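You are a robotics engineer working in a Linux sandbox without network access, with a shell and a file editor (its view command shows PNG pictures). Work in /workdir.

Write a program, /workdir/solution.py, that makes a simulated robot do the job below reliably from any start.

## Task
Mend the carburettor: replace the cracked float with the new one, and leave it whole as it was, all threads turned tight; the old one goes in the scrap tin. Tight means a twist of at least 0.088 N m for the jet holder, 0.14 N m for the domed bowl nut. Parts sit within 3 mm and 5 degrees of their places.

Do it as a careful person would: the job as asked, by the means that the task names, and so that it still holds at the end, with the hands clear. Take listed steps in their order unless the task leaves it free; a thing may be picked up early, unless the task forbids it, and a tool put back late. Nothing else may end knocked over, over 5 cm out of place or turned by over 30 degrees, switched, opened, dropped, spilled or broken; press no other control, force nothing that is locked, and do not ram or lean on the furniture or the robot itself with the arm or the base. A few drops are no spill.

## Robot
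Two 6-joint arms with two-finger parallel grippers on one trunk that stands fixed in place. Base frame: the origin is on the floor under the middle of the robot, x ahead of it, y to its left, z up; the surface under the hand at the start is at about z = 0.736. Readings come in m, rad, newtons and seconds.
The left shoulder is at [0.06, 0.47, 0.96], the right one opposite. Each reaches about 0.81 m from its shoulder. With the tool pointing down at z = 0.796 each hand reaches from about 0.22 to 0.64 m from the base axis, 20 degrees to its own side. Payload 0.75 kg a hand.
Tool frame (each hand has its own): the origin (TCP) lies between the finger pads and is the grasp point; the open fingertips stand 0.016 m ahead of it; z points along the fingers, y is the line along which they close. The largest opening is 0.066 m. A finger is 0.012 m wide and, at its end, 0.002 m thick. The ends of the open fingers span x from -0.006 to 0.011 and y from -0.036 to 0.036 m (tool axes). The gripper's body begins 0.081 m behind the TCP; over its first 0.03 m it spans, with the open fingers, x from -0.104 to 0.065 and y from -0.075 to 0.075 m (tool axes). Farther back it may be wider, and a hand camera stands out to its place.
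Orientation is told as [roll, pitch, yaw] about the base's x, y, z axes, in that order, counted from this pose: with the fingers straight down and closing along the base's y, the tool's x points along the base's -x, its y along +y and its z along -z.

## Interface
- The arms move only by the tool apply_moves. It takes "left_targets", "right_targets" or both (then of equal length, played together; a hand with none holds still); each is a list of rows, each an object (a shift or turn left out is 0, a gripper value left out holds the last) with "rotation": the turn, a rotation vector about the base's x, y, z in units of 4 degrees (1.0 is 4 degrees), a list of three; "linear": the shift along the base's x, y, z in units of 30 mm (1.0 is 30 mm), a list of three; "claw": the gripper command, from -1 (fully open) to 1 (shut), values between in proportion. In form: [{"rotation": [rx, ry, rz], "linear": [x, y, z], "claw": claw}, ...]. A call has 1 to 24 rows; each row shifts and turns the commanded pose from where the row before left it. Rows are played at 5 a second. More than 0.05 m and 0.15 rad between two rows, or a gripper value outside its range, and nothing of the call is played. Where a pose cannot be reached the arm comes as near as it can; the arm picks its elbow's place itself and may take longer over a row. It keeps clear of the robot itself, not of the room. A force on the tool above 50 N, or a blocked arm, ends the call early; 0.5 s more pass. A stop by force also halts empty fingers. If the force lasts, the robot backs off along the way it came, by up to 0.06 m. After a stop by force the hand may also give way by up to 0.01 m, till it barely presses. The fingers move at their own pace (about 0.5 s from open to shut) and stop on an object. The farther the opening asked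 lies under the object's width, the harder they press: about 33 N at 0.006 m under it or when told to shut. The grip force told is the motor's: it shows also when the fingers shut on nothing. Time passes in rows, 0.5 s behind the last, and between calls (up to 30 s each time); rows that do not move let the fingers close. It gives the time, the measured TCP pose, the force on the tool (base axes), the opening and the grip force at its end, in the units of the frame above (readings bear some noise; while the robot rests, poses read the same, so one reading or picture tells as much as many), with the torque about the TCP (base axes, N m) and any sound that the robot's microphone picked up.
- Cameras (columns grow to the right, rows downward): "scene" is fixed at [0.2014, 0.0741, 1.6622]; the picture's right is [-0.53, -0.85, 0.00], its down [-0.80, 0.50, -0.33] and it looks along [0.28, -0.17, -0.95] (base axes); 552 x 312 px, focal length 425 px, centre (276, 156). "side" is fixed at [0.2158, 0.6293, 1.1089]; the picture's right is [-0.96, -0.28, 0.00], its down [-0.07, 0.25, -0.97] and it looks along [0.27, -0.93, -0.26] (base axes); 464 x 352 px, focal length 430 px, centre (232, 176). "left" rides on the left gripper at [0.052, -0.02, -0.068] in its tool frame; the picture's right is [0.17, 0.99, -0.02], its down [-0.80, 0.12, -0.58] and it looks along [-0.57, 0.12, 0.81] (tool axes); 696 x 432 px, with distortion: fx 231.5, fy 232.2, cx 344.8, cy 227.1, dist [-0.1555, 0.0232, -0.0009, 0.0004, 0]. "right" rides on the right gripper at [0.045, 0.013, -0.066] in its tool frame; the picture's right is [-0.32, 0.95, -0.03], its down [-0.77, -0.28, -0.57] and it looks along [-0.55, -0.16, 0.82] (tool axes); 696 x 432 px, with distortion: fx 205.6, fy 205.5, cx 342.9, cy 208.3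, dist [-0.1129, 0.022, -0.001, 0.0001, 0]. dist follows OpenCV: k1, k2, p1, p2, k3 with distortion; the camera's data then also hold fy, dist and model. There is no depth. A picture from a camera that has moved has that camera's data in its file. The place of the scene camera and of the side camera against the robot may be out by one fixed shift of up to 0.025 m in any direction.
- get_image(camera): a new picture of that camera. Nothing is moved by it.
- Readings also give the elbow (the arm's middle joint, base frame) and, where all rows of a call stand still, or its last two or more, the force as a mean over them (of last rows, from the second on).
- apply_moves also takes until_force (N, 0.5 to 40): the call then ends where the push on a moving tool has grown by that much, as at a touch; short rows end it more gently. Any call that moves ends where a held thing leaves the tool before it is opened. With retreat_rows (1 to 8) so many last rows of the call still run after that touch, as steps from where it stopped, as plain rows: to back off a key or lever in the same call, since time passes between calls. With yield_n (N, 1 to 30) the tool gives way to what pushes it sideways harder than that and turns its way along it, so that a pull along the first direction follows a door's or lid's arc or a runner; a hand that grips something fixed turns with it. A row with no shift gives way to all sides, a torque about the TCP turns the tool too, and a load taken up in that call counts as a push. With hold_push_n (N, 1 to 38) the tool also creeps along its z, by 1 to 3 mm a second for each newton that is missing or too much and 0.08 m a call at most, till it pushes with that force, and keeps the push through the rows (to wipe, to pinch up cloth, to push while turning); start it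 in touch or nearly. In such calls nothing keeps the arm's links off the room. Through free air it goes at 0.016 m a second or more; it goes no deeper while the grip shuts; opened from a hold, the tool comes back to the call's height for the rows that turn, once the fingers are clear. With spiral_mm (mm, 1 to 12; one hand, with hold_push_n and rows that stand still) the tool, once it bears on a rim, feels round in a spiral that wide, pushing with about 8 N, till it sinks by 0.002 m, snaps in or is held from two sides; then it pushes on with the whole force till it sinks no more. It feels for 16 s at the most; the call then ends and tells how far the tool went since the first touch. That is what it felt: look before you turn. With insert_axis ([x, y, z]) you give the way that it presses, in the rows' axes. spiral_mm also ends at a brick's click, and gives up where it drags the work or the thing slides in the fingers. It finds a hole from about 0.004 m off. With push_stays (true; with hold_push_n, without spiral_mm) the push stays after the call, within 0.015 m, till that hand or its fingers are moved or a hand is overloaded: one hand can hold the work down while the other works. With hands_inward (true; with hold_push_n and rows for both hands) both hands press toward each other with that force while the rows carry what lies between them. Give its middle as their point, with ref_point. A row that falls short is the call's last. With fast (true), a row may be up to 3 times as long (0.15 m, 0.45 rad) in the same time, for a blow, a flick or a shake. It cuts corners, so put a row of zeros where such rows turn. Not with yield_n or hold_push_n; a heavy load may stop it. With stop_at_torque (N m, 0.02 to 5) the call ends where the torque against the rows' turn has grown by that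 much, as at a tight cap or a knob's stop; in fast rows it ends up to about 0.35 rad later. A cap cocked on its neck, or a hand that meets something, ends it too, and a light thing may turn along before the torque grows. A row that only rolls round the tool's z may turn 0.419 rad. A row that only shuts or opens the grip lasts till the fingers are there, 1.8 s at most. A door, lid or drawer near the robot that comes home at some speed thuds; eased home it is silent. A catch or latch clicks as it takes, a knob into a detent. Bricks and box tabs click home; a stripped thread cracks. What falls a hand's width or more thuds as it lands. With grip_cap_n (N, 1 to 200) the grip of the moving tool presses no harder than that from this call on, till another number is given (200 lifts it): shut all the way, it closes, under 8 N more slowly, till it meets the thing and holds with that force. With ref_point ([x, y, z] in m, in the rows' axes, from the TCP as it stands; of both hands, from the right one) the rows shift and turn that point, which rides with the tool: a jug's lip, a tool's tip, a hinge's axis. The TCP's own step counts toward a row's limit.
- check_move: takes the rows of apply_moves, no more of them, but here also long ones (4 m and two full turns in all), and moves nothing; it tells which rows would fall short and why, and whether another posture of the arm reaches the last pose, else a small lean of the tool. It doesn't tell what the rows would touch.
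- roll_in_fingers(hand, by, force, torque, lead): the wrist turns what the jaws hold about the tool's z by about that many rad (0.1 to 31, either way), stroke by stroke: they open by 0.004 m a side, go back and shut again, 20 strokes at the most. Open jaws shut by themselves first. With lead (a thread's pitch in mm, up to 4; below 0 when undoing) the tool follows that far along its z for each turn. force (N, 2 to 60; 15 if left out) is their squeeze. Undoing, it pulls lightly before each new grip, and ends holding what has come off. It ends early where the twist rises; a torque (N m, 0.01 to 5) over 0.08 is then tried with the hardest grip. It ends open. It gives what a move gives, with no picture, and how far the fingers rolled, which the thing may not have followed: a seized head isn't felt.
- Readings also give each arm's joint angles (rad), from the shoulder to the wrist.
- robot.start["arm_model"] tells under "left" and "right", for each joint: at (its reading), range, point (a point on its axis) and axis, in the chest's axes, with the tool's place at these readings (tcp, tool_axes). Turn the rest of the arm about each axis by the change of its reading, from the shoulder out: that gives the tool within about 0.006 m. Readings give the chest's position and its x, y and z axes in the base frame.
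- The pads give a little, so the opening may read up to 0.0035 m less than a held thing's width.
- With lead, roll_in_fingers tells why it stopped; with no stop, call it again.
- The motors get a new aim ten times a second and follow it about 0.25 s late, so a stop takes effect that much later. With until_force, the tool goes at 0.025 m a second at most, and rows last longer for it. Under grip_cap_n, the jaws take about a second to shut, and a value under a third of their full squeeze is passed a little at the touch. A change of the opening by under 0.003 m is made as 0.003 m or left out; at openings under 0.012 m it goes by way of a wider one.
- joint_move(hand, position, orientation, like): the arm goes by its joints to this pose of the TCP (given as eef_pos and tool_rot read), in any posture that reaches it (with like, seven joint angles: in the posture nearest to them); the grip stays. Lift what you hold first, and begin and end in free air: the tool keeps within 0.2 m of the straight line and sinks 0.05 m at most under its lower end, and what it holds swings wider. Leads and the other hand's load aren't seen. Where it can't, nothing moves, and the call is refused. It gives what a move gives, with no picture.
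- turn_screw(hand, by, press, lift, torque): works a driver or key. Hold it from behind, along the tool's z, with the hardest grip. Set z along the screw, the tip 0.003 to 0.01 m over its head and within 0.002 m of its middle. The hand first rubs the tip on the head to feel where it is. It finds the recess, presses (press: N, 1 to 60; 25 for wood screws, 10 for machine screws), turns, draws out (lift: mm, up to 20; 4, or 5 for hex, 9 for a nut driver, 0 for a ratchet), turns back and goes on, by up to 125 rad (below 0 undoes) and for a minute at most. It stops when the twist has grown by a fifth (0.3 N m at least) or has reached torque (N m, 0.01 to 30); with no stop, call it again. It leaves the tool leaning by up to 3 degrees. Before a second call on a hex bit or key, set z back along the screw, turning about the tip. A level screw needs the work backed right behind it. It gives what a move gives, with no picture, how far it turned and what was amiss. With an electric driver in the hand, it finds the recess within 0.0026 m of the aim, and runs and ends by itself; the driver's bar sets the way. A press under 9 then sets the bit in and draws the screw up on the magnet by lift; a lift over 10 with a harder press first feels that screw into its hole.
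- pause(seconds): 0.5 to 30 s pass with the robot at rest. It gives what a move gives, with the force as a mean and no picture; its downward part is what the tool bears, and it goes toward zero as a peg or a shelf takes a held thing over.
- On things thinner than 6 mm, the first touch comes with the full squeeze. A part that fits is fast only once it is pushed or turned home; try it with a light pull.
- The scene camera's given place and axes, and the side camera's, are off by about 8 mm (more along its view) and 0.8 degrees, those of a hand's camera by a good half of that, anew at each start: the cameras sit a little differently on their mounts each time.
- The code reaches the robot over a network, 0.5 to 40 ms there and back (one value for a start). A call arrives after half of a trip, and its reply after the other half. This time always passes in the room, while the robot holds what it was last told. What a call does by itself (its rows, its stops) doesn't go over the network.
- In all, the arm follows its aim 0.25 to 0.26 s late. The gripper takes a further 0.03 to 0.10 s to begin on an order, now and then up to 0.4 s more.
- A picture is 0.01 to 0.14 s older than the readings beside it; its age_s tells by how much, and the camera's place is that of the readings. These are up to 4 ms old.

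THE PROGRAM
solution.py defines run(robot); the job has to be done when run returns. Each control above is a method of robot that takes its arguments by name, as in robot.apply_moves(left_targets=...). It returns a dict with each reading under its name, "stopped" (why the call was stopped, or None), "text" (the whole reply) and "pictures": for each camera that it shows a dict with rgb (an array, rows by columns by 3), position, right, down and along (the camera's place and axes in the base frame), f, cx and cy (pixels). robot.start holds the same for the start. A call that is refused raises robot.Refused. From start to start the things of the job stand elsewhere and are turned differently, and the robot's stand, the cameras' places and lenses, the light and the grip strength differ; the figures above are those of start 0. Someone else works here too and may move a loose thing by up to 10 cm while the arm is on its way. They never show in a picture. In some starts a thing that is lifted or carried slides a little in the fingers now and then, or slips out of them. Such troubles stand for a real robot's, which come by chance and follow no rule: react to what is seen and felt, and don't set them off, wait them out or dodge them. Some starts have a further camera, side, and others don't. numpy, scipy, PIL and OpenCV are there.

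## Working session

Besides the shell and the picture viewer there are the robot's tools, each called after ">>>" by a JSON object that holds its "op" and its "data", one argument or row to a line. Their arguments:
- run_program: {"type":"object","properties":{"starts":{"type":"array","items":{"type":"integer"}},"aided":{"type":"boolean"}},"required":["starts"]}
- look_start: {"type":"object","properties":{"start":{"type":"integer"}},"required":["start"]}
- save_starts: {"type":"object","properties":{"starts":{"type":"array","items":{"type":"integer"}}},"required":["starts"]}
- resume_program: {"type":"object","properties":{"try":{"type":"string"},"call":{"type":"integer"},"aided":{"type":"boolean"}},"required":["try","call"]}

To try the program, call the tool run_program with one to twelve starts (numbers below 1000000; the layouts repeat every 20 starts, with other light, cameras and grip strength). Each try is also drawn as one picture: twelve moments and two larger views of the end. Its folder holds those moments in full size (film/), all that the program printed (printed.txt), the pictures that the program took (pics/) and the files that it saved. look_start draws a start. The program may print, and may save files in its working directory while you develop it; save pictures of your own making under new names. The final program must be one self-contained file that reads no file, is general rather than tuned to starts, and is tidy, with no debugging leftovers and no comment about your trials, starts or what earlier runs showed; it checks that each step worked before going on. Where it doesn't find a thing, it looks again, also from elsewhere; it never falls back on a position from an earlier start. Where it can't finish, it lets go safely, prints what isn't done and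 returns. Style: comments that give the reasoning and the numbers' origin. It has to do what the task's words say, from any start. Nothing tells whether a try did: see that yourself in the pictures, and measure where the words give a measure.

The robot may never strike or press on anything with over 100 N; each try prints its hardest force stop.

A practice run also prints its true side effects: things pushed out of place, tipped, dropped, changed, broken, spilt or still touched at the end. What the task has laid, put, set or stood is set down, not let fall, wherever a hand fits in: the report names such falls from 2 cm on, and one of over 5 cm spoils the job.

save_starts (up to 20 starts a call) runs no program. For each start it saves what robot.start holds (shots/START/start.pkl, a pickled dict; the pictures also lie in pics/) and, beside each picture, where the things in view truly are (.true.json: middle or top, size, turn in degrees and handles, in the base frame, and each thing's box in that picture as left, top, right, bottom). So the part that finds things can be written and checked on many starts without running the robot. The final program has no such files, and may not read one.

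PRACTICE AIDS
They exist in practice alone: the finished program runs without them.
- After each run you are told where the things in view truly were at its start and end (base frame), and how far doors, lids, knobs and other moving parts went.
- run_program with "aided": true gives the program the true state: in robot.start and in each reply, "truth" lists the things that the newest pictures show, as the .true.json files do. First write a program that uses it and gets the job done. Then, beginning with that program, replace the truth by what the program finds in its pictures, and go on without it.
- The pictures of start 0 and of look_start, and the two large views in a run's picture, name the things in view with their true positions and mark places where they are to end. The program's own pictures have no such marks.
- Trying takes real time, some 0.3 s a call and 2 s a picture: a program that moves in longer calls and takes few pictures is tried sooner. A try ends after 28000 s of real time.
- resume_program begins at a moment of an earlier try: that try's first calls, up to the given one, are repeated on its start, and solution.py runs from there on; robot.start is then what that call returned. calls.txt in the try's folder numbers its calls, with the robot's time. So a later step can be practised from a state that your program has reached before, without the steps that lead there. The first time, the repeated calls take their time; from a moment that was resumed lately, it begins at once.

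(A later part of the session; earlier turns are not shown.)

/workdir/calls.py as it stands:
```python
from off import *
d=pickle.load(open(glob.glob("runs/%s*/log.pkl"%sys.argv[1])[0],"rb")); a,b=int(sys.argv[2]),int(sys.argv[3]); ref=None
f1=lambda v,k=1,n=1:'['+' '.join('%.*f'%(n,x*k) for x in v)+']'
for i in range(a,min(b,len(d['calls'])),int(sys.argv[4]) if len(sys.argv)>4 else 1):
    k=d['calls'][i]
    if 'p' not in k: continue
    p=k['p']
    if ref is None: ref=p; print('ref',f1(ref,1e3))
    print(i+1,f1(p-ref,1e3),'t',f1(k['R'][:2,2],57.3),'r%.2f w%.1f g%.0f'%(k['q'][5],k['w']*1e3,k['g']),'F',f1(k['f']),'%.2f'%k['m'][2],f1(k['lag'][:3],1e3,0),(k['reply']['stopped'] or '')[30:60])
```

>>> {"op": "run_program", "data": {
  "starts": [419,402,404,407,408,410,412,414,415,416],
  "aided": false
}}

```text
start 419: the program ran to its end; ended at 3021 s after 2566 calls; force stops 0; side effects: none; picture: runs/035_start419/film.png
truly, at the start (base frame, m): carburettor body middle [0.33, -0.07, 0.814], turned -116.0 degrees; float middle [0.31, -0.337, 0.76], turned 14.0 degrees; float bowl middle [0.33, -0.07, 0.849], turned -116.0 degrees; red fibre washer middle [0.33, -0.07, 0.874], turned -116.0 degrees; domed bowl nut middle [0.33, -0.07, 0.883], turned -116.0 degrees; scrap tin top [0.465, 0.043, 0.748], turned -97.0 degrees; scrap tin middle [0.465, 0.043, 0.756], turned -97.0 degrees; carburettor parts board middle [0.353, -0.365, 0.752], turned -96.0 degrees
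truly, at the end (base frame, m): carburettor body middle [0.332, -0.078, 0.814], turned -124.0 degrees; float middle [0.332, -0.078, 0.837], turned 33.0 degrees; float bowl middle [0.332, -0.078, 0.849], turned -120.0 degrees; red fibre washer middle [0.332, -0.078, 0.874], turned -121.0 degrees; jet holder middle [0.332, -0.078, 0.86], turned 48.0 degrees; domed bowl nut middle [0.332, -0.078, 0.883], turned 106.0 degrees; cracked float middle [0.467, 0.043, 0.756], turned -99.0 degrees; scrap tin top [0.465, 0.043, 0.748], turned -97.0 degrees; carburettor parts board middle [0.353, -0.365, 0.752], turned -96.0 degrees

start 402: the program ran to its end; ended at 3361 s after 2873 calls; force stops 0; side effects: none; picture: runs/035_start402/film.png
truly, at the start (base frame, m): carburettor body middle [0.345, -0.001, 0.817], turned -79.0 degrees; float middle [0.404, -0.256, 0.762], turned -23.0 degrees; float bowl middle [0.345, -0.001, 0.854], turned -79.0 degrees; red fibre washer middle [0.345, -0.001, 0.879], turned -79.0 degrees; domed bowl nut middle [0.345, -0.001, 0.888], turned -79.0 degrees; scrap tin top [0.479, 0.072, 0.75], turned -102.0 degrees; scrap tin middle [0.479, 0.072, 0.758], turned -102.0 degrees; carburettor parts board middle [0.451, -0.285, 0.754], turned -85.0 degrees
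truly, at the end (base frame, m): carburettor body middle [0.34, -0.016, 0.817], turned -88.0 degrees; float middle [0.339, -0.016, 0.841], turned -5.0 degrees; baffle plate middle [0.339, -0.016, 0.856], turned -90.0 degrees; float bowl middle [0.34, -0.016, 0.854], turned -82.0 degrees; red fibre washer middle [0.34, -0.016, 0.879], turned -109.0 degrees; jet holder middle [0.34, -0.016, 0.865], turned 35.0 degrees; domed bowl nut middle [0.34, -0.016, 0.888], turned -144.0 degrees; cracked float middle [0.479, 0.072, 0.758], turned -80.0 degrees; scrap tin top [0.479, 0.072, 0.75], turned -102.0 degrees; carburettor parts board middle [0.454, -0.284, 0.754], turned -86.0 degrees

start 404: the program ran to its end; ended at 3054 s after 2605 calls; force stops 0; side effects: none; picture: runs/035_start404/film.png
truly, at the start (base frame, m): carburettor body middle [0.373, -0.107, 0.82], turned -83.0 degrees; float middle [0.325, -0.29, 0.765], turned 153.0 degrees; float bowl middle [0.373, -0.107, 0.857], turned -83.0 degrees; red fibre washer middle [0.373, -0.107, 0.883], turned -83.0 degrees; domed bowl nut middle [0.373, -0.107, 0.891], turned -83.0 degrees; scrap tin top [0.386, 0.045, 0.753], turned -83.0 degrees; scrap tin middle [0.386, 0.045, 0.761], turned -83.0 degrees; carburettor parts board middle [0.328, -0.345, 0.757], turned -103.0 degrees
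truly, at the end (base frame, m): carburettor body middle [0.362, -0.122, 0.82], turned -89.0 degrees; float middle [0.362, -0.122, 0.844], turned 160.0 degrees; float bowl middle [0.362, -0.122, 0.857], turned -81.0 degrees; red fibre washer middle [0.362, -0.122, 0.883], turned -74.0 degrees; domed bowl nut middle [0.362, -0.122, 0.891], turned -46.0 degrees; cracked float middle [0.388, 0.047, 0.761], turned -61.0 degrees; scrap tin top [0.387, 0.047, 0.753], turned -83.0 degrees; carburettor parts board middle [0.328, -0.344, 0.757], turned -103.0 degrees

start 407: the program ran to its end; ended at 3404 s after 2931 calls; force stops 0; side effects: none; picture: runs/035_start407/film.png
truly, at the start (base frame, m): carburettor body middle [0.338, 0.016, 0.807], turned -63.0 degrees; float middle [0.369, -0.182, 0.753], turned 152.0 degrees; float bowl middle [0.338, 0.016, 0.842], turned -63.0 degrees; red fibre washer middle [0.338, 0.016, 0.867], turned -63.0 degrees; domed bowl nut middle [0.338, 0.016, 0.876], turned -63.0 degrees; scrap tin top [0.474, 0.079, 0.742], turned -78.0 degrees; scrap tin middle [0.474, 0.079, 0.75], turned -78.0 degrees; carburettor parts board middle [0.442, -0.231, 0.745], turned -87.0 degrees
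truly, at the end (base frame, m): carburettor body middle [0.323, 0.04, 0.807], turned -79.0 degrees; float bowl middle [0.323, 0.04, 0.842], turned -70.0 degrees; red fibre washer middle [0.323, 0.039, 0.867], turned -31.0 degrees; domed bowl nut middle [0.323, 0.04, 0.876], turned 113.0 degrees; cracked float middle [0.475, 0.078, 0.75], turned -30.0 degrees; scrap tin top [0.474, 0.079, 0.742], turned -78.0 degrees; carburettor parts board middle [0.442, -0.23, 0.745], turned -87.0 degrees

start 408: the program ran to its end; ended at 4133 s after 3537 calls; force stops 0; side effects: none; picture: runs/035_start408/film.png
truly, at the start (base frame, m): carburettor body middle [0.371, 0.011, 0.818], turned -85.0 degrees; float middle [0.402, -0.224, 0.763], turned -49.0 degrees; float bowl middle [0.371, 0.011, 0.855], turned -85.0 degrees; red fibre washer middle [0.371, 0.011, 0.881], turned -85.0 degrees; domed bowl nut middle [0.371, 0.011, 0.89], turned -85.0 degrees; scrap tin top [0.44, 0.175, 0.751], turned -39.0 degrees; carburettor parts board middle [0.447, -0.18, 0.755], turned -75.0 degrees; scrap tin middle [0.44, 0.175, 0.759], turned -39.0 degrees
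truly, at the end (base frame, m): carburettor body middle [0.373, 0.018, 0.818], turned -79.0 degrees; float middle [0.374, 0.018, 0.842], turned -25.0 degrees; float bowl middle [0.373, 0.018, 0.855], turned -84.0 degrees; red fibre washer middle [0.374, 0.018, 0.881], turned -82.0 degrees; domed bowl nut middle [0.373, 0.018, 0.89], turned 3.0 degrees; cracked float middle [0.439, 0.176, 0.759], turned -64.0 degrees; scrap tin top [0.441, 0.175, 0.751], turned -39.0 degrees; scrap tin middle [0.441, 0.175, 0.759], turned -39.0 degrees; carburettor parts board middle [0.447, -0.18, 0.755], turned -75.0 degrees

start 410: the program ran to its end; ended at 3167 s after 2708 calls; force stops 0; side effects: none; picture: runs/035_start410/film.png
truly, at the start (base frame, m): carburettor body middle [0.336, -0.048, 0.811], turned -122.0 degrees; float middle [0.314, -0.186, 0.757], turned 8.0 degrees; float bowl middle [0.336, -0.048, 0.847], turned -122.0 degrees; red fibre washer middle [0.336, -0.048, 0.872], turned -122.0 degrees; domed bowl nut middle [0.336, -0.048, 0.881], turned -122.0 degrees; scrap tin top [0.452, 0.036, 0.745], turned -123.0 degrees; scrap tin middle [0.452, 0.036, 0.754], turned -123.0 degrees; carburettor parts board middle [0.316, -0.297, 0.749], turned -112.0 degrees; carburettor leaflet middle [0.7, -0.09, 0.874], turned -102.0 degrees
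truly, at the end (base frame, m): carburettor body middle [0.336, -0.049, 0.811], turned -123.0 degrees; float middle [0.335, -0.049, 0.834], turned 130.0 degrees; float bowl middle [0.336, -0.049, 0.847], turned -120.0 degrees; red fibre washer middle [0.336, -0.049, 0.872], turned -125.0 degrees; jet holder middle [0.336, -0.049, 0.858], turned -126.0 degrees; domed bowl nut middle [0.336, -0.049, 0.881], turned 2.0 degrees; cracked float middle [0.455, 0.033, 0.753], turned -142.0 degrees; scrap tin top [0.452, 0.036, 0.745], turned -123.0 degrees; carburettor parts board middle [0.316, -0.297, 0.749], turned -112.0 degrees

start 412: the program ran to its end; ended at 3344 s after 2854 calls; force stops 0; side effects: none; picture: runs/035_start412/film.png
truly, at the start (base frame, m): carburettor body middle [0.389, -0.08, 0.815], turned -106.0 degrees; float middle [0.275, -0.209, 0.758], turned 126.0 degrees; float bowl middle [0.389, -0.08, 0.852], turned -106.0 degrees; red fibre washer middle [0.389, -0.08, 0.878], turned -106.0 degrees; domed bowl nut middle [0.389, -0.08, 0.887], turned -106.0 degrees; scrap tin top [0.413, 0.06, 0.745], turned -70.0 degrees; scrap tin middle [0.413, 0.06, 0.753], turned -70.0 degrees; carburettor parts board middle [0.263, -0.278, 0.75], turned -102.0 degrees; carburettor leaflet middle [0.687, -0.121, 0.874], turned -84.0 degrees
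truly, at the end (base frame, m): carburettor body middle [0.389, -0.095, 0.815], turned -117.0 degrees; float middle [0.388, -0.095, 0.838], turned 110.0 degrees; baffle plate middle [0.389, -0.095, 0.854], turned -118.0 degrees; float bowl middle [0.39, -0.095, 0.852], turned -116.0 degrees; red fibre washer middle [0.388, -0.095, 0.878], turned -124.0 degrees; domed bowl nut middle [0.389, -0.095, 0.887], turned 12.0 degrees; cracked float middle [0.417, 0.056, 0.754], turned -80.0 degrees; scrap tin top [0.413, 0.06, 0.745], turned -70.0 degrees; carburettor parts board middle [0.263, -0.278, 0.75], turned -102.0 degrees

start 414: the program ran to its end; ended at 3149 s after 2736 calls; force stops 0; side effects: none; picture: runs/035_start414/film.png
truly, at the start (base frame, m): carburettor body middle [0.373, 0.069, 0.812], turned -77.0 degrees; float middle [0.354, -0.153, 0.757], turned -43.0 degrees; float bowl middle [0.373, 0.069, 0.849], turned -77.0 degrees; red fibre washer middle [0.373, 0.069, 0.875], turned -77.0 degrees; domed bowl nut middle [0.373, 0.069, 0.884], turned -77.0 degrees; scrap tin top [0.473, 0.204, 0.744], turned -84.0 degrees; carburettor parts board middle [0.39, -0.186, 0.748], turned -109.0 degrees; scrap tin middle [0.473, 0.204, 0.753], turned -84.0 degrees
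truly, at the end (base frame, m): carburettor body middle [0.372, 0.071, 0.812], turned -78.0 degrees; float middle [0.372, 0.072, 0.836], turned -66.0 degrees; float bowl middle [0.372, 0.071, 0.849], turned -85.0 degrees; red fibre washer middle [0.373, 0.071, 0.875], turned -74.0 degrees; domed bowl nut middle [0.372, 0.071, 0.884], turned -129.0 degrees; cracked float middle [0.473, 0.202, 0.753], turned -57.0 degrees; scrap tin top [0.473, 0.204, 0.744], turned -84.0 degrees; carburettor parts board middle [0.39, -0.186, 0.748], turned -109.0 degrees; scrap tin middle [0.473, 0.204, 0.753], turned -84.0 degrees

start 415: the program ran to its end; ended at 2888 s after 2429 calls; force stops 0; side effects: none; picture: runs/035_start415/film.png
truly, at the start (base frame, m): carburettor body middle [0.371, -0.155, 0.813], turned -82.0 degrees; float middle [0.346, -0.294, 0.759], turned 3.0 degrees; float bowl middle [0.371, -0.155, 0.849], turned -82.0 degrees; red fibre washer middle [0.371, -0.155, 0.874], turned -82.0 degrees; domed bowl nut middle [0.371, -0.155, 0.883], turned -82.0 degrees; scrap tin top [0.4, -0.022, 0.747], turned -106.0 degrees; scrap tin middle [0.4, -0.022, 0.755], turned -106.0 degrees; carburettor parts board middle [0.371, -0.391, 0.751], turned -94.0 degrees
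truly, at the end (base frame, m): carburettor body middle [0.366, -0.154, 0.813], turned -78.0 degrees; float middle [0.366, -0.154, 0.836], turned 135.0 degrees; float bowl middle [0.366, -0.154, 0.849], turned -79.0 degrees; red fibre washer middle [0.366, -0.154, 0.874], turned -63.0 degrees; domed bowl nut middle [0.366, -0.154, 0.883], turned -155.0 degrees; cracked float middle [0.399, -0.02, 0.755], turned -74.0 degrees; scrap tin top [0.4, -0.021, 0.747], turned -106.0 degrees; carburettor parts board middle [0.371, -0.391, 0.751], turned -94.0 degrees

start 416: the program ran to its end; ended at 3152 s after 2744 calls; force stops 0; side effects: none; picture: runs/035_start416/film.png
truly, at the start (base frame, m): carburettor body middle [0.358, -0.061, 0.818], turned -83.0 degrees; float middle [0.288, -0.298, 0.761], turned 154.0 degrees; float bowl middle [0.358, -0.061, 0.855], turned -83.0 degrees; red fibre washer middle [0.358, -0.061, 0.881], turned -83.0 degrees; domed bowl nut middle [0.358, -0.061, 0.89], turned -83.0 degrees; scrap tin top [0.452, 0.079, 0.749], turned -112.0 degrees; carburettor parts board middle [0.33, -0.289, 0.753], turned -95.0 degrees; scrap tin middle [0.452, 0.079, 0.758], turned -112.0 degrees
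truly, at the end (base frame, m): carburettor body middle [0.355, -0.064, 0.818], turned -82.0 degrees; float middle [0.355, -0.064, 0.841], turned 170.0 degrees; float bowl middle [0.354, -0.065, 0.855], turned -83.0 degrees; red fibre washer middle [0.355, -0.064, 0.881], turned -85.0 degrees; jet holder middle [0.355, -0.064, 0.866], turned 159.0 degrees; domed bowl nut middle [0.355, -0.064, 0.89], turned -17.0 degrees; cracked float middle [0.452, 0.078, 0.758], turned -67.0 degrees; scrap tin top [0.452, 0.079, 0.749], turned -112.0 degrees; carburettor parts board middle [0.332, -0.289, 0.753], turned -95.0 degrees
```

```bash
cd /workdir; cp -r src src_v8; grep -H "MISHAP\|STOP\|RESURVEY" runs/035_*/notes.txt | cut -c10-130; python3 t_marg.py 035; grep -H twists runs/035_*/notes.txt | cut -c10-170; grep "==\|nut at\|regrip\|undone\|done up\|snug\|tight\|body" runs/035_start407/notes.txt | cut -c1-110
```

```text
start402/notes.txt:1981 MISHAP the bowl has been moved [ 453.03 -447.25  815.94]
start407/notes.txt:2252 MISHAP the washer has been moved [431.12 270.22 757.55]
start408/notes.txt: 612 MISHAP the fingers did not get round the bowl [381.4   16.14 842.75]
start408/notes.txt:1908 MISHAP the fingers missed the jet holder [382.77  16.59 871.93]
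start408/notes.txt:2885 MISHAP the washer did not go over the stud [383.71  21.81 884.87]
start412/notes.txt:1108 MISHAP the fingers missed the cracked float [395.74 -83.93 842.73]
start416/notes.txt:1264 MISHAP the fingers did not get round the new float [ 282.64 -296.22  763.34]
body cp00                   10 med 0.96  0.92:410 0.94:416 0.96:415 0.96:404 0.96:408 0.96:414 0.97:402
body cp01                   10 med 1.00  1.00:402 1.00:404 1.00:407 1.00:408 1.00:410 1.00:412 1.00:414
body cp02                   12 med 1.00  0.99:407 1.00:402 1.00:404 1.00:408 1.00:408 1.00:408 1.00:410
body cp03                   10 med 0.87  0.82:416 0.82:419 0.83:408 0.84:410 0.87:404 0.87:402 0.89:414
body cp04                   10 med 0.86  0.76:410 0.82:419 0.84:416 0.85:404 0.85:415 0.86:408 0.88:402
body cp05                   19 med 0.89  0.75:410 0.84:408 0.85:419 0.86:416 0.87:404 0.88:415 0.88:404
body cp06                   24 med 0.94  0.89:402 0.90:415 0.91:419 0.92:410 0.92:412 0.92:412 0.93:407
body cp07                   20 med 0.93  0.86:410 0.88:402 0.91:402 0.91:419 0.92:410 0.92:419 0.92:415
body cp08                   23 med 0.92  0.89:410 0.89:419 0.90:408 0.90:402 0.91:412 0.91:408 0.92:415
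body cp09                   21 med 0.96  0.90:402 0.91:419 0.92:415 0.92:407 0.93:410 0.93:416 0.93:402
body cp10                   22 med 1.00  0.97:407 0.98:407 1.00:407 1.00:402 1.00:402 1.00:404 1.00:404
body cp11                   20 med 1.00  0.93:416 0.95:402 0.95:415 0.95:408 0.97:407 0.97:410 0.98:414
carb                        20 med 0.66  0.55:402 0.57:408 0.57:412 0.57:419 0.58:410 0.58:412 0.61:404
close baffle                20 med 1.00  0.84:415 0.92:407 0.93:407 0.97:415 0.99:416 1.00:410 1.00:416
close bowl                  21 med 0.94  0.12:402 0.78:416 0.83:415 0.85:415 0.86:407 0.86:407 0.92:414
close domed nut             20 med 1.00  0.81:408 0.84:408 0.95:419 0.95:419 0.98:416 0.98:407 0.98:402
close jet holder            22 med 1.00  0.96:415 0.97:415 0.98:404 0.98:416 0.98:419 0.99:412 0.99:407
close new float             22 med 0.98  0.93:408 0.94:404 0.94:415 0.94:415 0.97:419 0.98:402 0.98:416
close washer                23 med 1.00  0.03:407 1.00:402 1.00:402 1.00:404 1.00:404 1.00:407 1.00:407
far pick baffle             10 med 0.99  0.78:407 0.90:410 0.90:415 0.94:408 0.95:416 0.99:419 1.00:414
far pick bowl               11 med 0.90  0.76:415 0.80:407 0.87:416 0.88:414 0.90:408 0.90:410 0.92:402
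far pick domed nut          10 med 0.99  0.76:408 0.85:407 0.86:419 0.93:416 0.95:402 0.99:414 0.99:415
far pick jet holder         11 med 0.95  0.82:408 0.84:408 0.92:415 0.92:407 0.92:416 0.95:419 0.95:414
far pick new float          11 med 1.00  0.97:419 0.99:414 1.00:408 1.00:416 1.00:416 1.00:402 1.00:404
far pick washer             12 med 1.00  1.00:408 1.00:402 1.00:404 1.00:407 1.00:407 1.00:408 1.00:410
far set baffle              10 med 0.99  0.79:407 0.89:410 0.91:415 0.93:416 0.96:408 0.99:419 1.00:414
far set bowl                10 med 0.90  0.76:415 0.81:407 0.88:414 0.88:416 0.90:410 0.90:408 0.91:402
far set cracked float       10 med 0.96  0.91:415 0.93:419 0.94:412 0.96:408 0.96:402 0.96:410 0.97:407
far set domed nut           10 med 1.00  0.71:408 0.83:419 0.85:407 0.93:416 0.96:402 1.00:414 1.00:410
far set jet holder          11 med 0.95  0.84:408 0.85:408 0.91:407 0.92:416 0.94:415 0.95:414 0.96:419
far set washer              11 med 1.00  1.00:408 1.00:402 1.00:404 1.00:407 1.00:408 1.00:410 1.00:412
float                       10 med 0.99  0.95:419 0.97:407 0.98:414 0.98:408 0.99:415 0.99:402 0.99:416
float margin                10 med 0.57  0.47:419 0.49:410 0.50:416 0.54:404 0.57:402 0.57:415 0.58:412
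hand put baffle             10 med 0.85  0.65:404 0.75:415 0.76:410 0.84:408 0.85:414 0.85:412 0.87:416
hand put bowl               10 med 1.00  0.87:408 0.93:416 0.95:414 0.99:404 1.00:402 1.00:407 1.00:410
hand put new float          10 med 0.90  0.80:404 0.86:416 0.88:408 0.89:407 0.89:415 0.90:419 0.90:402
hand put washer             11 med 0.71  0.61:410 0.69:408 0.70:408 0.71:407 0.71:414 0.71:419 0.75:416
in tin                      10 med 0.72  0.49:412 0.63:404 0.68:410 0.70:414 0.72:419 0.72:408 0.73:416
share                       10 med 0.92  0.78:416 0.79:410 0.86:404 0.89:415 0.91:407 0.92:412 0.93:402
tin set cracked float       10 med 0.81  0.63:404 0.64:415 0.71:412 0.76:408 0.76:414 0.81:407 0.81:402
tin survey                  10 med 0.89  0.76:412 0.84:414 0.86:410 0.87:408 0.89:404 0.89:419 0.90:407
start402/notes.txt:1938 twists [0.2  0.23 0.24]
start402/notes.txt:2841 twists [0.21 0.24 0.21 0.25 0.27 0.26]
start404/notes.txt:1848 twists [0.11 0.16 0.21 0.23]
start404/notes.txt:2576 twists [0.24 0.3  0.3 ]
start407/notes.txt:1977 twists [0.17 0.13 0.23 0.23 0.19]
start407/notes.txt:2903 twists [0.19 0.21 0.26 0.22 0.23 0.27 0.28]
start408/notes.txt:2545 twists [0.17 0.2  0.2  0.29]
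start408/notes.txt:3508 twists [0.18 0.14 0.2  0.19 0.26 0.3 ]
start410/notes.txt:1971 twists [0.23 0.22 0.22]
start410/notes.txt:2682 twists [0.23 0.21 0.25 0.28 0.3 ]
start412/notes.txt:2011 twists [0.18 0.2  0.24]
start412/notes.txt:2826 twists [0.2  0.23 0.23 0.24 0.27 0.31]
start414/notes.txt:1864 twists [0.2  0.25 0.25]
start414/notes.txt:2706 twists [0.15 0.2  0.18 0.23 0.25 0.29]
start415/notes.txt:1711 twists [0.29 0.34]
start415/notes.txt:2404 twists [0.27 0.23 0.31]
start416/notes.txt:2007 twists [0.15 0.16 0.26 0.29]
start416/notes.txt:2716 twists [0.15 0.17 0.2  0.24 0.27 0.32]
start419/notes.txt:1830 twists [0.29 0.25 0.32]
start419/notes.txt:2539 twists [0.18 0.21 0.22 0.29 0.26]
   0 == survey
 178 body [-0.11 -0.33  0.53] 0.9772
 178 == take domed nut
 216 nut at [ 0.39  0.17 -0.06] 0.9718
 222 regrip [-0.1 -0.2 0.9] w12.2 F-0 
 227 undone 0.8919 [-0.3 -0.0 4.6] w12.2 F9 
 233 nut at [-0.48  0.14  0.22] 0.9598
 238 regrip [-0.4 0.2 -0.4] w12.5 F0 
 241 undone 1.724 [-0.4 1.2 3.8] w12.5 F2 
 247 nut at [-0.53  0.76 -0.26] 0.9379
 253 regrip [0.2 0.1 -1.2] w12.5 F-1 
 256 undone 2.557 [0.1 0.3 4.4] w12.5 F5 
 262 nut at [-0.26  0.2   0.31] 0.9203
 271 regrip [0.2 0.3 -1.0] w12.5 F-1 
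 274 undone 3.39 [0.3 0.5 4.9] w12.5 F4 
 282 nut at [-0.01  0.26  0.09] 0.9135
 290 regrip [-1.0 0.2 -0.9] w12.6 F1 
 293 undone 4.224 [-0.4 1.3 6.2] w12.6 F7 
 300 nut at [-0.15 -0.04 -0.09] 0.9243
 305 regrip [1.1 0.4 -1.1] w12.5 F6 
 311 undone 5.056 [1.4 -1.0 6.9] w12.5 F-2 
 318 nut at [ 0.78 -0.77  0.16] 0.93
 330 regrip [0.7 -0.4 2.3] w12.5 F-0 
 333 undone 5.888 [0.6 -0.9 10.8] w12.5 F2 
 339 nut at [-0.01 -0.78  0.1 ] 0.9284
 344 regrip [0.1 0.3 0.4] w12.5 F-0 
 347 undone 6.721 [0.7 0.5 9.9] w12.5 F6 
 354 nut at [-0.4  -0.05  0.96] 0.907
 360 regrip [-1.0 1.0 -1.1] w12.6 F-1 
 363 undone 7.554 [-0.5 2.6 8.3] w12.6 F2 
 375 == set domed nut
 434 body [ 0.03  0.44 -0.92] 1
 434 == take washer
 484 == set washer
 540 body [ 0.28 -0.22 -1.49] 0.9855
 540 == take bowl
 656 == set bowl
 723 body [-0.37  0.24 -0.18] 0.8909
 723 == take jet holder
 773 nut at [-0.09  0.01 -0.46] 0.9266
 788 regrip [0.2 -0.5 0.9] w15.0 F1 
 791 undone 0.8873 [-0.3 0.3 4.9] w15.0 F8 
 798 nut at [-0.53  0.71 -0.03] 0.9025
 805 regrip [0.2 0.0 0.4] w15.3 F-0 
 808 undone 1.719 [-0.4 0.4 5.2] w15.3 F-0 
 814 nut at [-0.64  0.83 -0.32] 0.8777
 817 regrip [-0.0 -0.5 -0.7] w15.3 F-1 
 820 undone 2.551 [-0.2 -0.2 4.8] w15.3 F2 
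 826 nut at [-0.14 -0.11 -0.9 ] 0.8308
 833 regrip [0.1 0.4 1.6] w15.3 F-0 
 836 undone 3.385 [-0.2 0.8 8.1] w15.3 F5 
 842 nut at [-0.58  1.03 -0.78] 0.8892
 845 regrip [0.2 -0.1 1.0] w15.3 F0 
 848 undone 4.217 [0.1 0.3 8.2] w15.3 F3 
 857 nut at [ 0.2   0.46 -1.15] 0.8528
 882 regrip [-0.9 -0.4 0.2] w15.3 F1 
 885 undone 5.05 [-1.3 0.9 7.6] w15.3 F4 
 906 == set jet holder
 965 body [-0.78 -0.41 -0.43] 0.9042
 965 == take baffle
1028 == set baffle
1085 body [-0.2   0.37  0.06] 0.8882
1085 == take cracked float
1168 == set cracked float
1251 body [-0.43  0.62  0.3 ] 0.9363
1272 body [ 2.5  -0.24 -3.83] 0.9847
1272 == pick new float
1360 == put new float
1482 body [ 0.71  2.77 -0.79] 0.9264
1482 body [ 0.    0.01 -0.6 ] 0.9239
1482 == pick baffle
1542 == put baffle
1640 body [ 0.46 -0.67 -0.01] 0.9222
1640 body [ 0.01 -0.01 -0.06] 0.9196
1640 == pick jet holder
1705 == put jet holder
1765 done up 0.8701 [-0.03  0.   -0.04 -0.03] [-0.5 1.2 2.9] w15.3 F3 
1771 nut at [-0.65  1.78 -0.7 ] 0.9713
1777 regrip [0.5 -0.5 2.4] w15.3 F2 
1791 done up 1.698 [ 0.    0.02 -0.05  0.01] [0.5 -0.4 8.0] w15.3 F-1 
1797 nut at [ 0.64 -0.31 -0.17] 0.9722
1800 regrip [0.0 0.3 1.0] w15.3 F0 
1822 done up 2.535 [ 0.   -0.01 -0.02 -0.03] [-1.7 1.8 6.0] w15.3 F-0 
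1828 nut at [-1.08  1.47  0.12] 0.9574
1834 regrip [0.2 0.5 0.5] w15.3 F-0 
1872 done up 3.359 [-0.01  0.02  0.01  0.01] [-1.2 1.9 4.4] w15.3 F4 
1879 nut at [-0.06  1.77  0.51] 0.9636
1886 regrip [-0.2 -0.4 -2.0] w15.3 F-0 
1925 done up 4.205 [ 0.04 -0.01  0.01  0.  ] [-1.1 1.1 1.1] w15.3 F2 
1931 nut at [-0.47  0.25 -0.09] 0.977
1941 regrip [0.9 -1.4 -0.4] w15.3 F2 
1953 snug 4.272 [0.   0.02 0.11 0.13] [-0.2 1.2 2.8] w15.3 F0 
1959 nut at [-0.21  1.12 -0.37] 0.9514
1971 regrip [0.0 0.1 1.1] w15.3 F0 
1977 tight [-0.1 3.5 4.3] w15.3 F8 
2005 body [-1.5   2.2  -0.15] 0.9226
2005 body [-0.02  0.01 -0.01] 0.9229
2005 == pick bowl
2104 == put bowl
2243 body [-0.05 -0.27 -2.49] 0.9644
2243 body [-0.   -0.01 -2.46] 0.9696
2243 == pick washer
2278 body [-0.01 -0.33 -2.47] 0.9781
2278 == pick washer
2338 == put washer
2411 body [ 0.45 -0.47 -0.25] 0.9984
2411 body [ 0.01  0.02 -0.27] 1
2411 == pick domed nut
2486 == put domed nut
2557 done up 0.87 [ 0.01 -0.02 -0.02 -0.04] [0.9 -0.4 8.5] w12.5 F-3 
2575 nut at [-1.91  3.31  0.45] 0.961
2582 regrip [-0.4 -1.2 0.7] w12.5 F2 
2597 done up 1.698 [-0.01 -0.04  0.   -0.01] [-0.1 0.1 7.9] w12.5 F1 
2603 nut at [-1.05  0.71  0.39] 0.973
2609 regrip [0.1 -0.4 -0.0] w12.5 F3 
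2623 done up 2.525 [-0.02  0.    0.    0.01] [-0.0 0.7 6.8] w12.5 F-0 
2629 nut at [-0.55  0.62  0.22] 0.9466
2632 regrip [-0.1 0.4 0.3] w12.5 F0 
2647 done up 3.372 [-0.02  0.04 -0.05 -0.01] [-0.1 0.4 6.1] w12.5 F5 
2653 nut at [-0.26  0.44  0.72] 0.9754
2656 regrip [-0.5 0.6 0.3] w12.5 F1 
2670 done up 4.2 [-0.03  0.    0.02 -0.01] [-0.8 1.3 5.3] w12.5 F1 
2676 nut at [-0.75  0.8   0.38] 0.9527
2686 regrip [-0.4 -1.0 -1.0] w12.5 F1 
2716 done up 5.031 [ 0.   -0.03 -0.01 -0.03] [-0.6 0.4 3.0] w12.5 F5 
2722 nut at [-1.85  0.82  0.22] 0.956
2734 regrip [-0.2 0.1 -1.6] w12.5 F2 
2773 done up 5.873 [ 0.01 -0.01 -0.01  0.03] [-0.8 1.9 1.9] w12.5 F-0 
2780 nut at [-0.35  1.03  0.38] 0.9762
2805 regrip [-0.4 -1.4 0.1] w12.5 F1 
2843 done up 6.698 [-0.01  0.03  0.03  0.02] [-0.0 -0.1 2.2] w12.5 F0 
2849 nut at [-0.71  0.19  0.21] 0.9774
2853 regrip [0.1 -0.8 -1.1] w12.5 F0 
2877 snug 6.987 [0.02 0.07 0.06 0.11] [-0.1 0.7 1.4] w12.5 F8 
2883 nut at [-0.08  0.31  0.02] 0.9781
2894 regrip [-0.1 -0.0 -0.6] w12.5 F-0 
2903 tight [-1.1 4.1 1.9] w12.5 F11 
2928 body [-1.68  1.9   1.35] 0.9651
```

View /workdir/runs/035_start407/film.png

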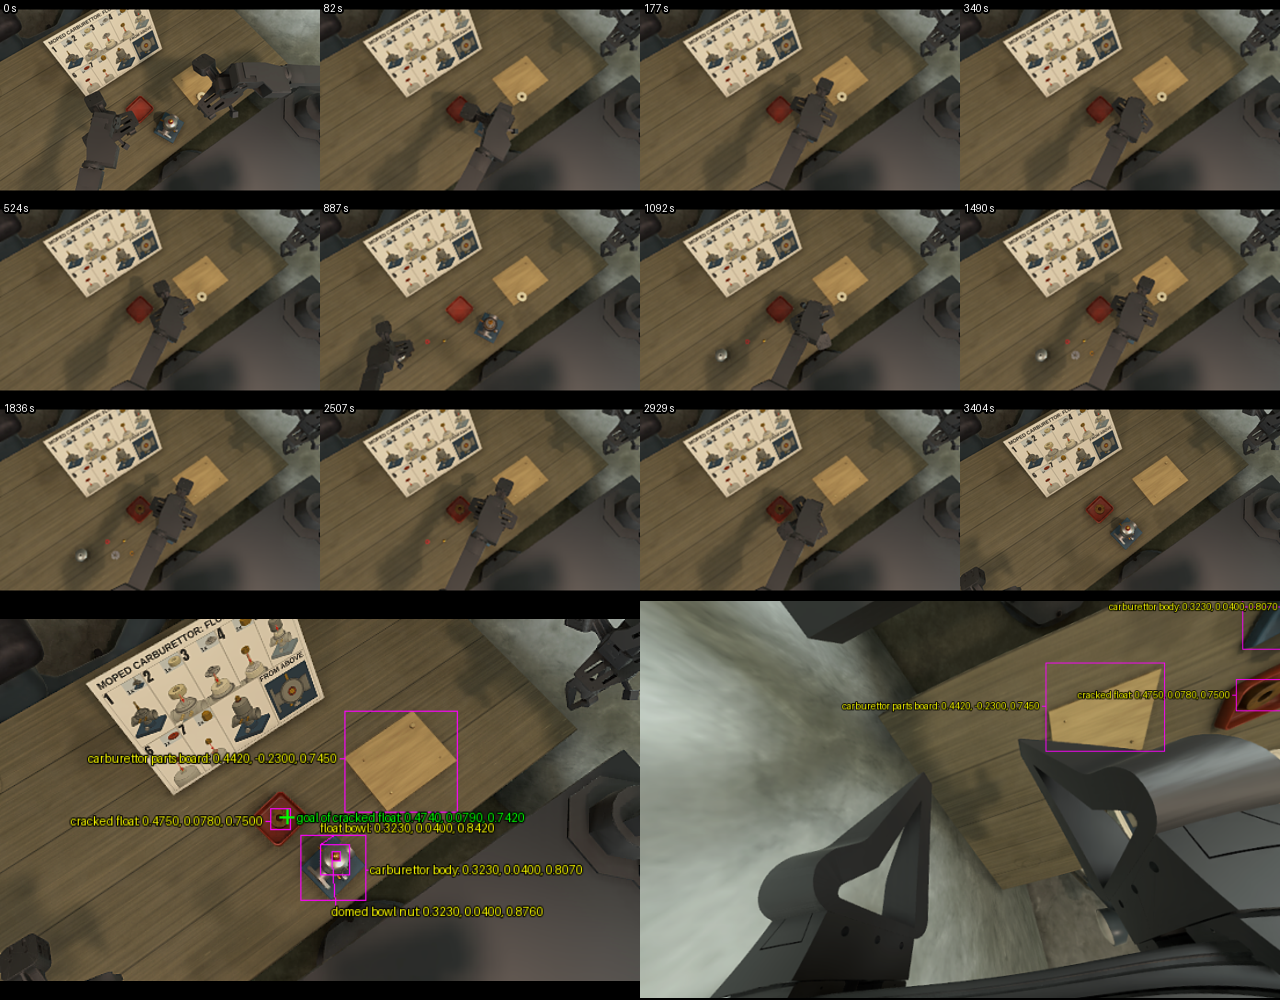

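```bash
cd /workdir && head -12 runs/035_start408/notes.txt | cut -c1-130; awk '$1>560 && $1<720 || $1>1830 && $1<2060 || $1>2700 && $1<3130' runs/035_start408/notes.txt | cut -c1-130; echo; awk '$1>1060 && $1<1200' runs/035_start412/notes.txt | cut -c1-130; echo; awk '$1>1190 && $1<1380' runs/035_start416/notes.txt | cut -c1-130
```

```text
   0 == survey
  56 right carb 0.6867658 [0.38 0.   0.88] 0.746 [  2.21  12.64  -4.92 -57.9   17.11  49.41]
  56 left carb 0.5657389 [0.38 0.01 0.88] 0.7477 [ -0.9    9.46 -10.32  29.31 -22.91  53.11]
  75 main left foot [381.29  14.76 747.72] scale 0.9739 share 0.9902
  75 tin 0.8697 [449.29 178.76 747.72]
  75 float 0.9849 0.3935 [ 406.   -220.24  755.51]
 100 touch [0.4 0.1 0.6] w0.0 F12 
 144 touch [0.3 -0.1 0.3] w0.0 F12 
 152 scale 0.976 camera z -0.5332
 152 CP 0
 169 body [ 0.1  -0.08  0.71] 0.9596
 169 route left 0 0
 612 pre-grip [-2.2 2.3 -3.8] w65.5 F-1 
 612 MISHAP the fingers did not get round the bowl [381.4   16.14 842.75]
 613 released [0.0 0.0 0.0] w65.5 F-1 
 647 inspect 0 0.9035 [-0. -0.  0.]
 647 body [-0.15  0.39 -2.86] 1
 647 body [-0.02 -0.   -2.79] 1
 647 route left 0 0.009582
 647 == take bowl
 719 pre-grip [-0.4 0.8 -1.2] w65.5 F-0 
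1844 done up 2.537 [ 0.03 -0.06  0.01  0.  ] [0.0 0.0 6.7] w15.8 F0 
1850 nut at [-0.01  0.22  0.19] 0.9493
1857 regrip [0.1 1.3 -0.6] w15.8 F0 
1895 done up 3.362 [-0.02  0.03 -0.04 -0.02] [-1.8 1.3 3.2] w15.8 F2 
1901 nut at [-0.28  0.31  0.04] 0.9515
1908 regrip [-0.0 -2.3 5.2] w5.0 F2 
1908 MISHAP the fingers missed the jet holder [382.77  16.59 871.93]
1909 released [0.2 0.1 0.0] w30.2 F-0 
1944 inspect 0 0.8985 [ 0.2 -1.   0. ]
1944 body [ 0.03 -0.15 -0.27] 0.9031
1944 body [ 0.01 -0.01 -0.23] 0.9124
1944 route left 0 0
1944 == take jet holder
1989 flats [18.4 18.4 16.2] 0.1745
1995 nut at [-0.21  0.18 -0.8 ] 0.9283
2005 regrip [0.4 -0.4 -0.1] w15.5 F-1 
2008 undone 0.8997 [0.5 -0.6 4.6] w15.5 F7 
2014 nut at [ 0.1  -0.25 -0.75] 0.85
2017 regrip [-0.0 -0.1 -1.4] w15.8 F4 
2021 undone 1.734 [0.0 -0.0 4.2] w15.8 F3 
2030 nut at [-0.04 -0.05 -0.84] 0.8474
2037 regrip [-0.1 0.3 0.6] w15.8 F0 
2046 undone 2.567 [0.2 0.1 7.1] w15.8 F6 
2056 nut at [ 0.09  0.23 -0.74] 0.8378
2765 contact [0. 0. 0.] [0.2 0.0 -0.6] w54.7 F8 
2767 released [-0.4 0.6 0.1] w65.9 F-1 
2801 inspect 0 0.9111 [-0. -0.  0.]
2801 body [ 0.25  0.11 -2.61] 1
2801 CP 10
2801 body [ 0.03 -0.   -2.64] 1
2801 route left 0 0.03
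2801 == pick washer
2808 seen [ 0.47 -0.37  0.  ] 0.9997 0.8995
2814 seen [-0.14  0.85 -0.  ] 1
2841 touched [-0.7 -0.2 0.4] w29.9 F2 
2842 seen [ 0.06  0.16 -0.  ] 1
2842 miss [0.05 0.82 0.  ]
2843 gripped [0.2 -1.8 0.0] w18.4 F2 
2851 == put washer
2857 in hand [-0.16  0.25 -0.  ] 0.6852 [ 1.7   0.   14.01]
2885 contact [0. 0. 0.] [0.3 -0.3 5.1] w18.4 F4 
2885 MISHAP the washer did not go over the stud [383.71  21.81 884.87]
2899 drawn True [-0.3 0.1 0.5] w18.4 F-2 
2899 == set washer
2938 down [1.8 -0.2 0.1] w18.4 F8 
2941 released [0.4 1.4 0.0] w34.2 F-1 
2953 seen [ 0.33 -0.12  0.1 ] 1 0.8971
2969 body [ 0.08 -0.08 -2.51] 1
2969 route left 0 0
2969 == pick washer
2975 seen [-0.15  0.07  0.  ] 1 0.9
2979 seen [-0.44  0.34 -0.  ] 1
3012 touched [0.3 -0.2 -0.2] w30.6 F3 
3013 seen [ 0.05  0.05 -0.  ] 1
3013 miss [0.32 0.14 0.  ]
3014 gripped [1.8 -1.8 0.1] w18.4 F2 
3022 == put washer
3028 in hand [-0.03  0.18 -0.  ] 0.7047 [ 2.14  0.   14.09]
3061 contact [0. 0. 0.] [-0.0 -0.1 0.1] w18.4 F9 
3068 released [0.4 -0.5 0.0] w34.2 F-1 
3094 inspect 0 1 [ 0.2 -1.   0. ]
3094 body [-0.23  0.22 -1.66] 1
3094 CP 11
3094 body [-0.01 -0.01 -1.51] 1
3094 route left 0 0.01334
3094 == pick domed nut
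3100 seen [-0.09  0.44 -0.  ] 0.757 0.6596
3104 seen [ 0.55 -0.07 -0.  ] 0.8439

1107 pre-grip [-0.0 0.4 -3.3] w59.1 F1 
1108 gripped [0.8 -1.5 6.7] w49.2 F4 
1108 MISHAP the fingers missed the cracked float [395.74 -83.93 842.73]
1109 released [0.0 0.0 0.0] w59.1 F0 
1148 inspect 0 0.9817 [-0.  0.  0.]
1148 body [0.1  0.02 0.59] 0.9033
1148 body [-0.01 -0.    0.49] 0.8894
1148 route left 0.3491 0.7905
1168 body [-0.27 -0.02  0.19] 0.9933
1168 == take cracked float

1192 seen [-0.87 -1.64  0.31] 0.8925 0.9999
1196 seen [0.18 0.19 0.  ] 0.9984
1230 touched [1.5 1.1 -1.7] w59.8 F1 
1238 seen [2.16 1.05 0.  ] 0.9755
1264 pre-grip [-3.4 -1.1 -0.2] w59.8 F-1 
1264 MISHAP the fingers did not get round the new float [ 282.64 -296.22  763.34]
1265 released [0.2 -0.4 0.0] w66.0 F-1 
1278 seen [-1.58 -0.6   1.7 ] 0.8938 1
1297 fallen 0.888 [ 0.28 -0.3   0.76] [0. 0. 1.] upright 0.888 else 0.2625
1310 body [-0.19  0.05  1.98] 0.9557
1310 route right 0 0
1310 == pick new float
1316 seen [-0.53  0.57  0.  ] 0.895 0.9987
1319 seen [0.33 0.12 0.  ] 0.9961
1359 touched [0.8 0.3 -1.6] w59.8 F2 
1367 seen [ 0.9  -0.51  0.  ] 0.9799
1371 pre-grip [0.4 0.7 0.7] w59.8 F-2 
1372 gripped [2.4 0.7 8.7] w44.2 F-0 
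1378 == put new float
```

```bash
cd /workdir && python3 calls.py 035_start408 1895 1910; python3 - <<'E'
import glob,re,numpy as np
for pat in ('034','035'):
    Z=[]
    for f in glob.glob('runs/%s_*/notes.txt'%pat):
        tag=''
        for l in open(f):
            w=l.replace('[',' ').replace(']',' ').split()
            if len(w)>3 and w[1]=='==': tag=w[3]
            if len(w)>4 and w[1]=='regrip': Z.append((tag=='jet',float(w[4])))
    Z=np.array(Z)
    for j in (0,1): print(pat,j,len(Z[Z[:,0]==j]),np.percentile(Z[Z[:,0]==j,1],[0,5,50,95,99,100]))
E
sed -n '/def regrip/,/def face_flats/p' src/60_job.py
```

```text
ref [381.1 18.8 865.9]
1896 [0.0 0.0 0.0] t [-0.0 -0.0] r2.82 w15.8 g20 F [-3.1 4.6 2.1] 0.01 [-0 -21 -4] 
1897 [-0.2 -0.3 -0.0] t [-0.1 -0.1] r2.82 w33.8 g0 F [1.3 -2.4 -0.1] -0.02 [-0 -20 -5] 
1898 [-0.4 -0.1 -0.7] t [-0.0 -0.2] r0.73 w33.8 g0 F [3.1 -5.1 1.2] 0.00 [-1 -17 -13] 
1900 [-0.6 0.8 -0.5] t [-0.1 0.1] r-2.41 w33.8 g0 F [-1.3 2.2 -1.1] 0.01 [-0 -19 -9] 
1902 [-0.6 0.8 -0.5] t [-0.1 0.1] r-2.41 w33.8 g0 F [-2.5 2.7 0.5] -0.05 [-0 -19 -9] 
1903 [-0.3 0.9 -0.5] t [-0.0 0.1] r-2.41 w33.8 g0 F [-2.0 2.7 -0.2] -0.03 [1 -17 -15] 
1904 [0.7 -0.3 1.2] t [0.1 -0.2] r-2.41 w33.8 g0 F [-4.3 8.0 -1.3] 0.00 [2 -17 -11] 
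1905 [0.7 -0.3 1.2] t [0.1 -0.2] r-2.41 w33.8 g0 F [-5.5 5.6 -1.0] -0.01 [2 -16 -12] 
1906 [1.7 -0.0 1.3] t [0.0 -0.2] r-2.40 w33.8 g0 F [-4.1 5.8 -0.1] 0.05 [1 -18 -8] 
1907 [2.0 -0.6 2.8] t [0.1 -0.4] r-2.40 w33.8 g0 F [-6.1 6.9 -1.7] -0.02 [1 -18 -7] 
1908 [1.7 -2.2 6.0] t [0.2 -0.5] r-2.40 w5.0 g19 F [-3.0 3.6 1.7] -0.05 [3 -18 5] 
1909 [1.9 -2.1 6.0] t [0.2 -0.5] r-2.40 w30.2 g0 F [-1.7 3.1 -0.2] 0.00 [3 -18 5] 
1910 [3.2 -2.4 6.5] t [0.4 -0.7] r-2.40 w30.2 g0 F [1.2 -2.5 0.6] 0.05 [1 -34 7] 
034 0 252 [-3.1   -1.545  0.     1.345  2.098  4.3  ]
034 1 114 [-3.9   -1.6    0.3    1.5    2.522  2.6  ]
035 0 167 [-7.6  -1.4  -0.1   1.34  1.9   2.3 ]
035 1 125 [-3.3   -1.4    0.2    1.58   2.628  5.2  ]
    def regrip(self, arm, part, end, squeeze, back=0.0):
        """Open, roll by whole sixths toward one end (+1, -1) of the wrist's range, centre and grip again."""
        arm.release(part.opening + 0.004)
        views, angle = [], end * SIXTH * np.floor((ROLL_END - end * arm.aim[5]) / SIXTH)
        for step in (angle - end * np.pi, end * np.pi):
            arm.roll(step, fast=True, rest=2)
            views.append(arm.look())
        # A stroke off centre drags the loose body along. From opposite sides, an error in height cancels.
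        rims = self.landmark() + raised(part.fitted, part.place[2] - self.table)
        score, seen = pinpoint(views, rims, self.foot, 0.01)
        DEV.note("nut at", (seen - self.foot) * 1e3, score)  #dev
        if score > 0.4:
            self.foot, part.place = np.r_[seen[:2], self.table], np.r_[seen[:2], part.place[2]]
        arm.refresh()
        goal = part.place + UP * part.hold - back * arm.upright()[:, 0]
        for _ in range(3):
            arm.settle(goal, arm.upright(), 0.0008)
            arm.steady()
            if arm.p[2] < goal[2] + 0.0025:     # a shoulder that had stuck may come free with a jump
                break
        arm.grip(squeeze)
        DEV.st(arm, goal, "regrip")  #dev
        if abs(arm.width - part.width) > 0.004:
            raise Mishap("the fingers missed the %s" % part.name)

    def face_flats(self, arm, part):
```

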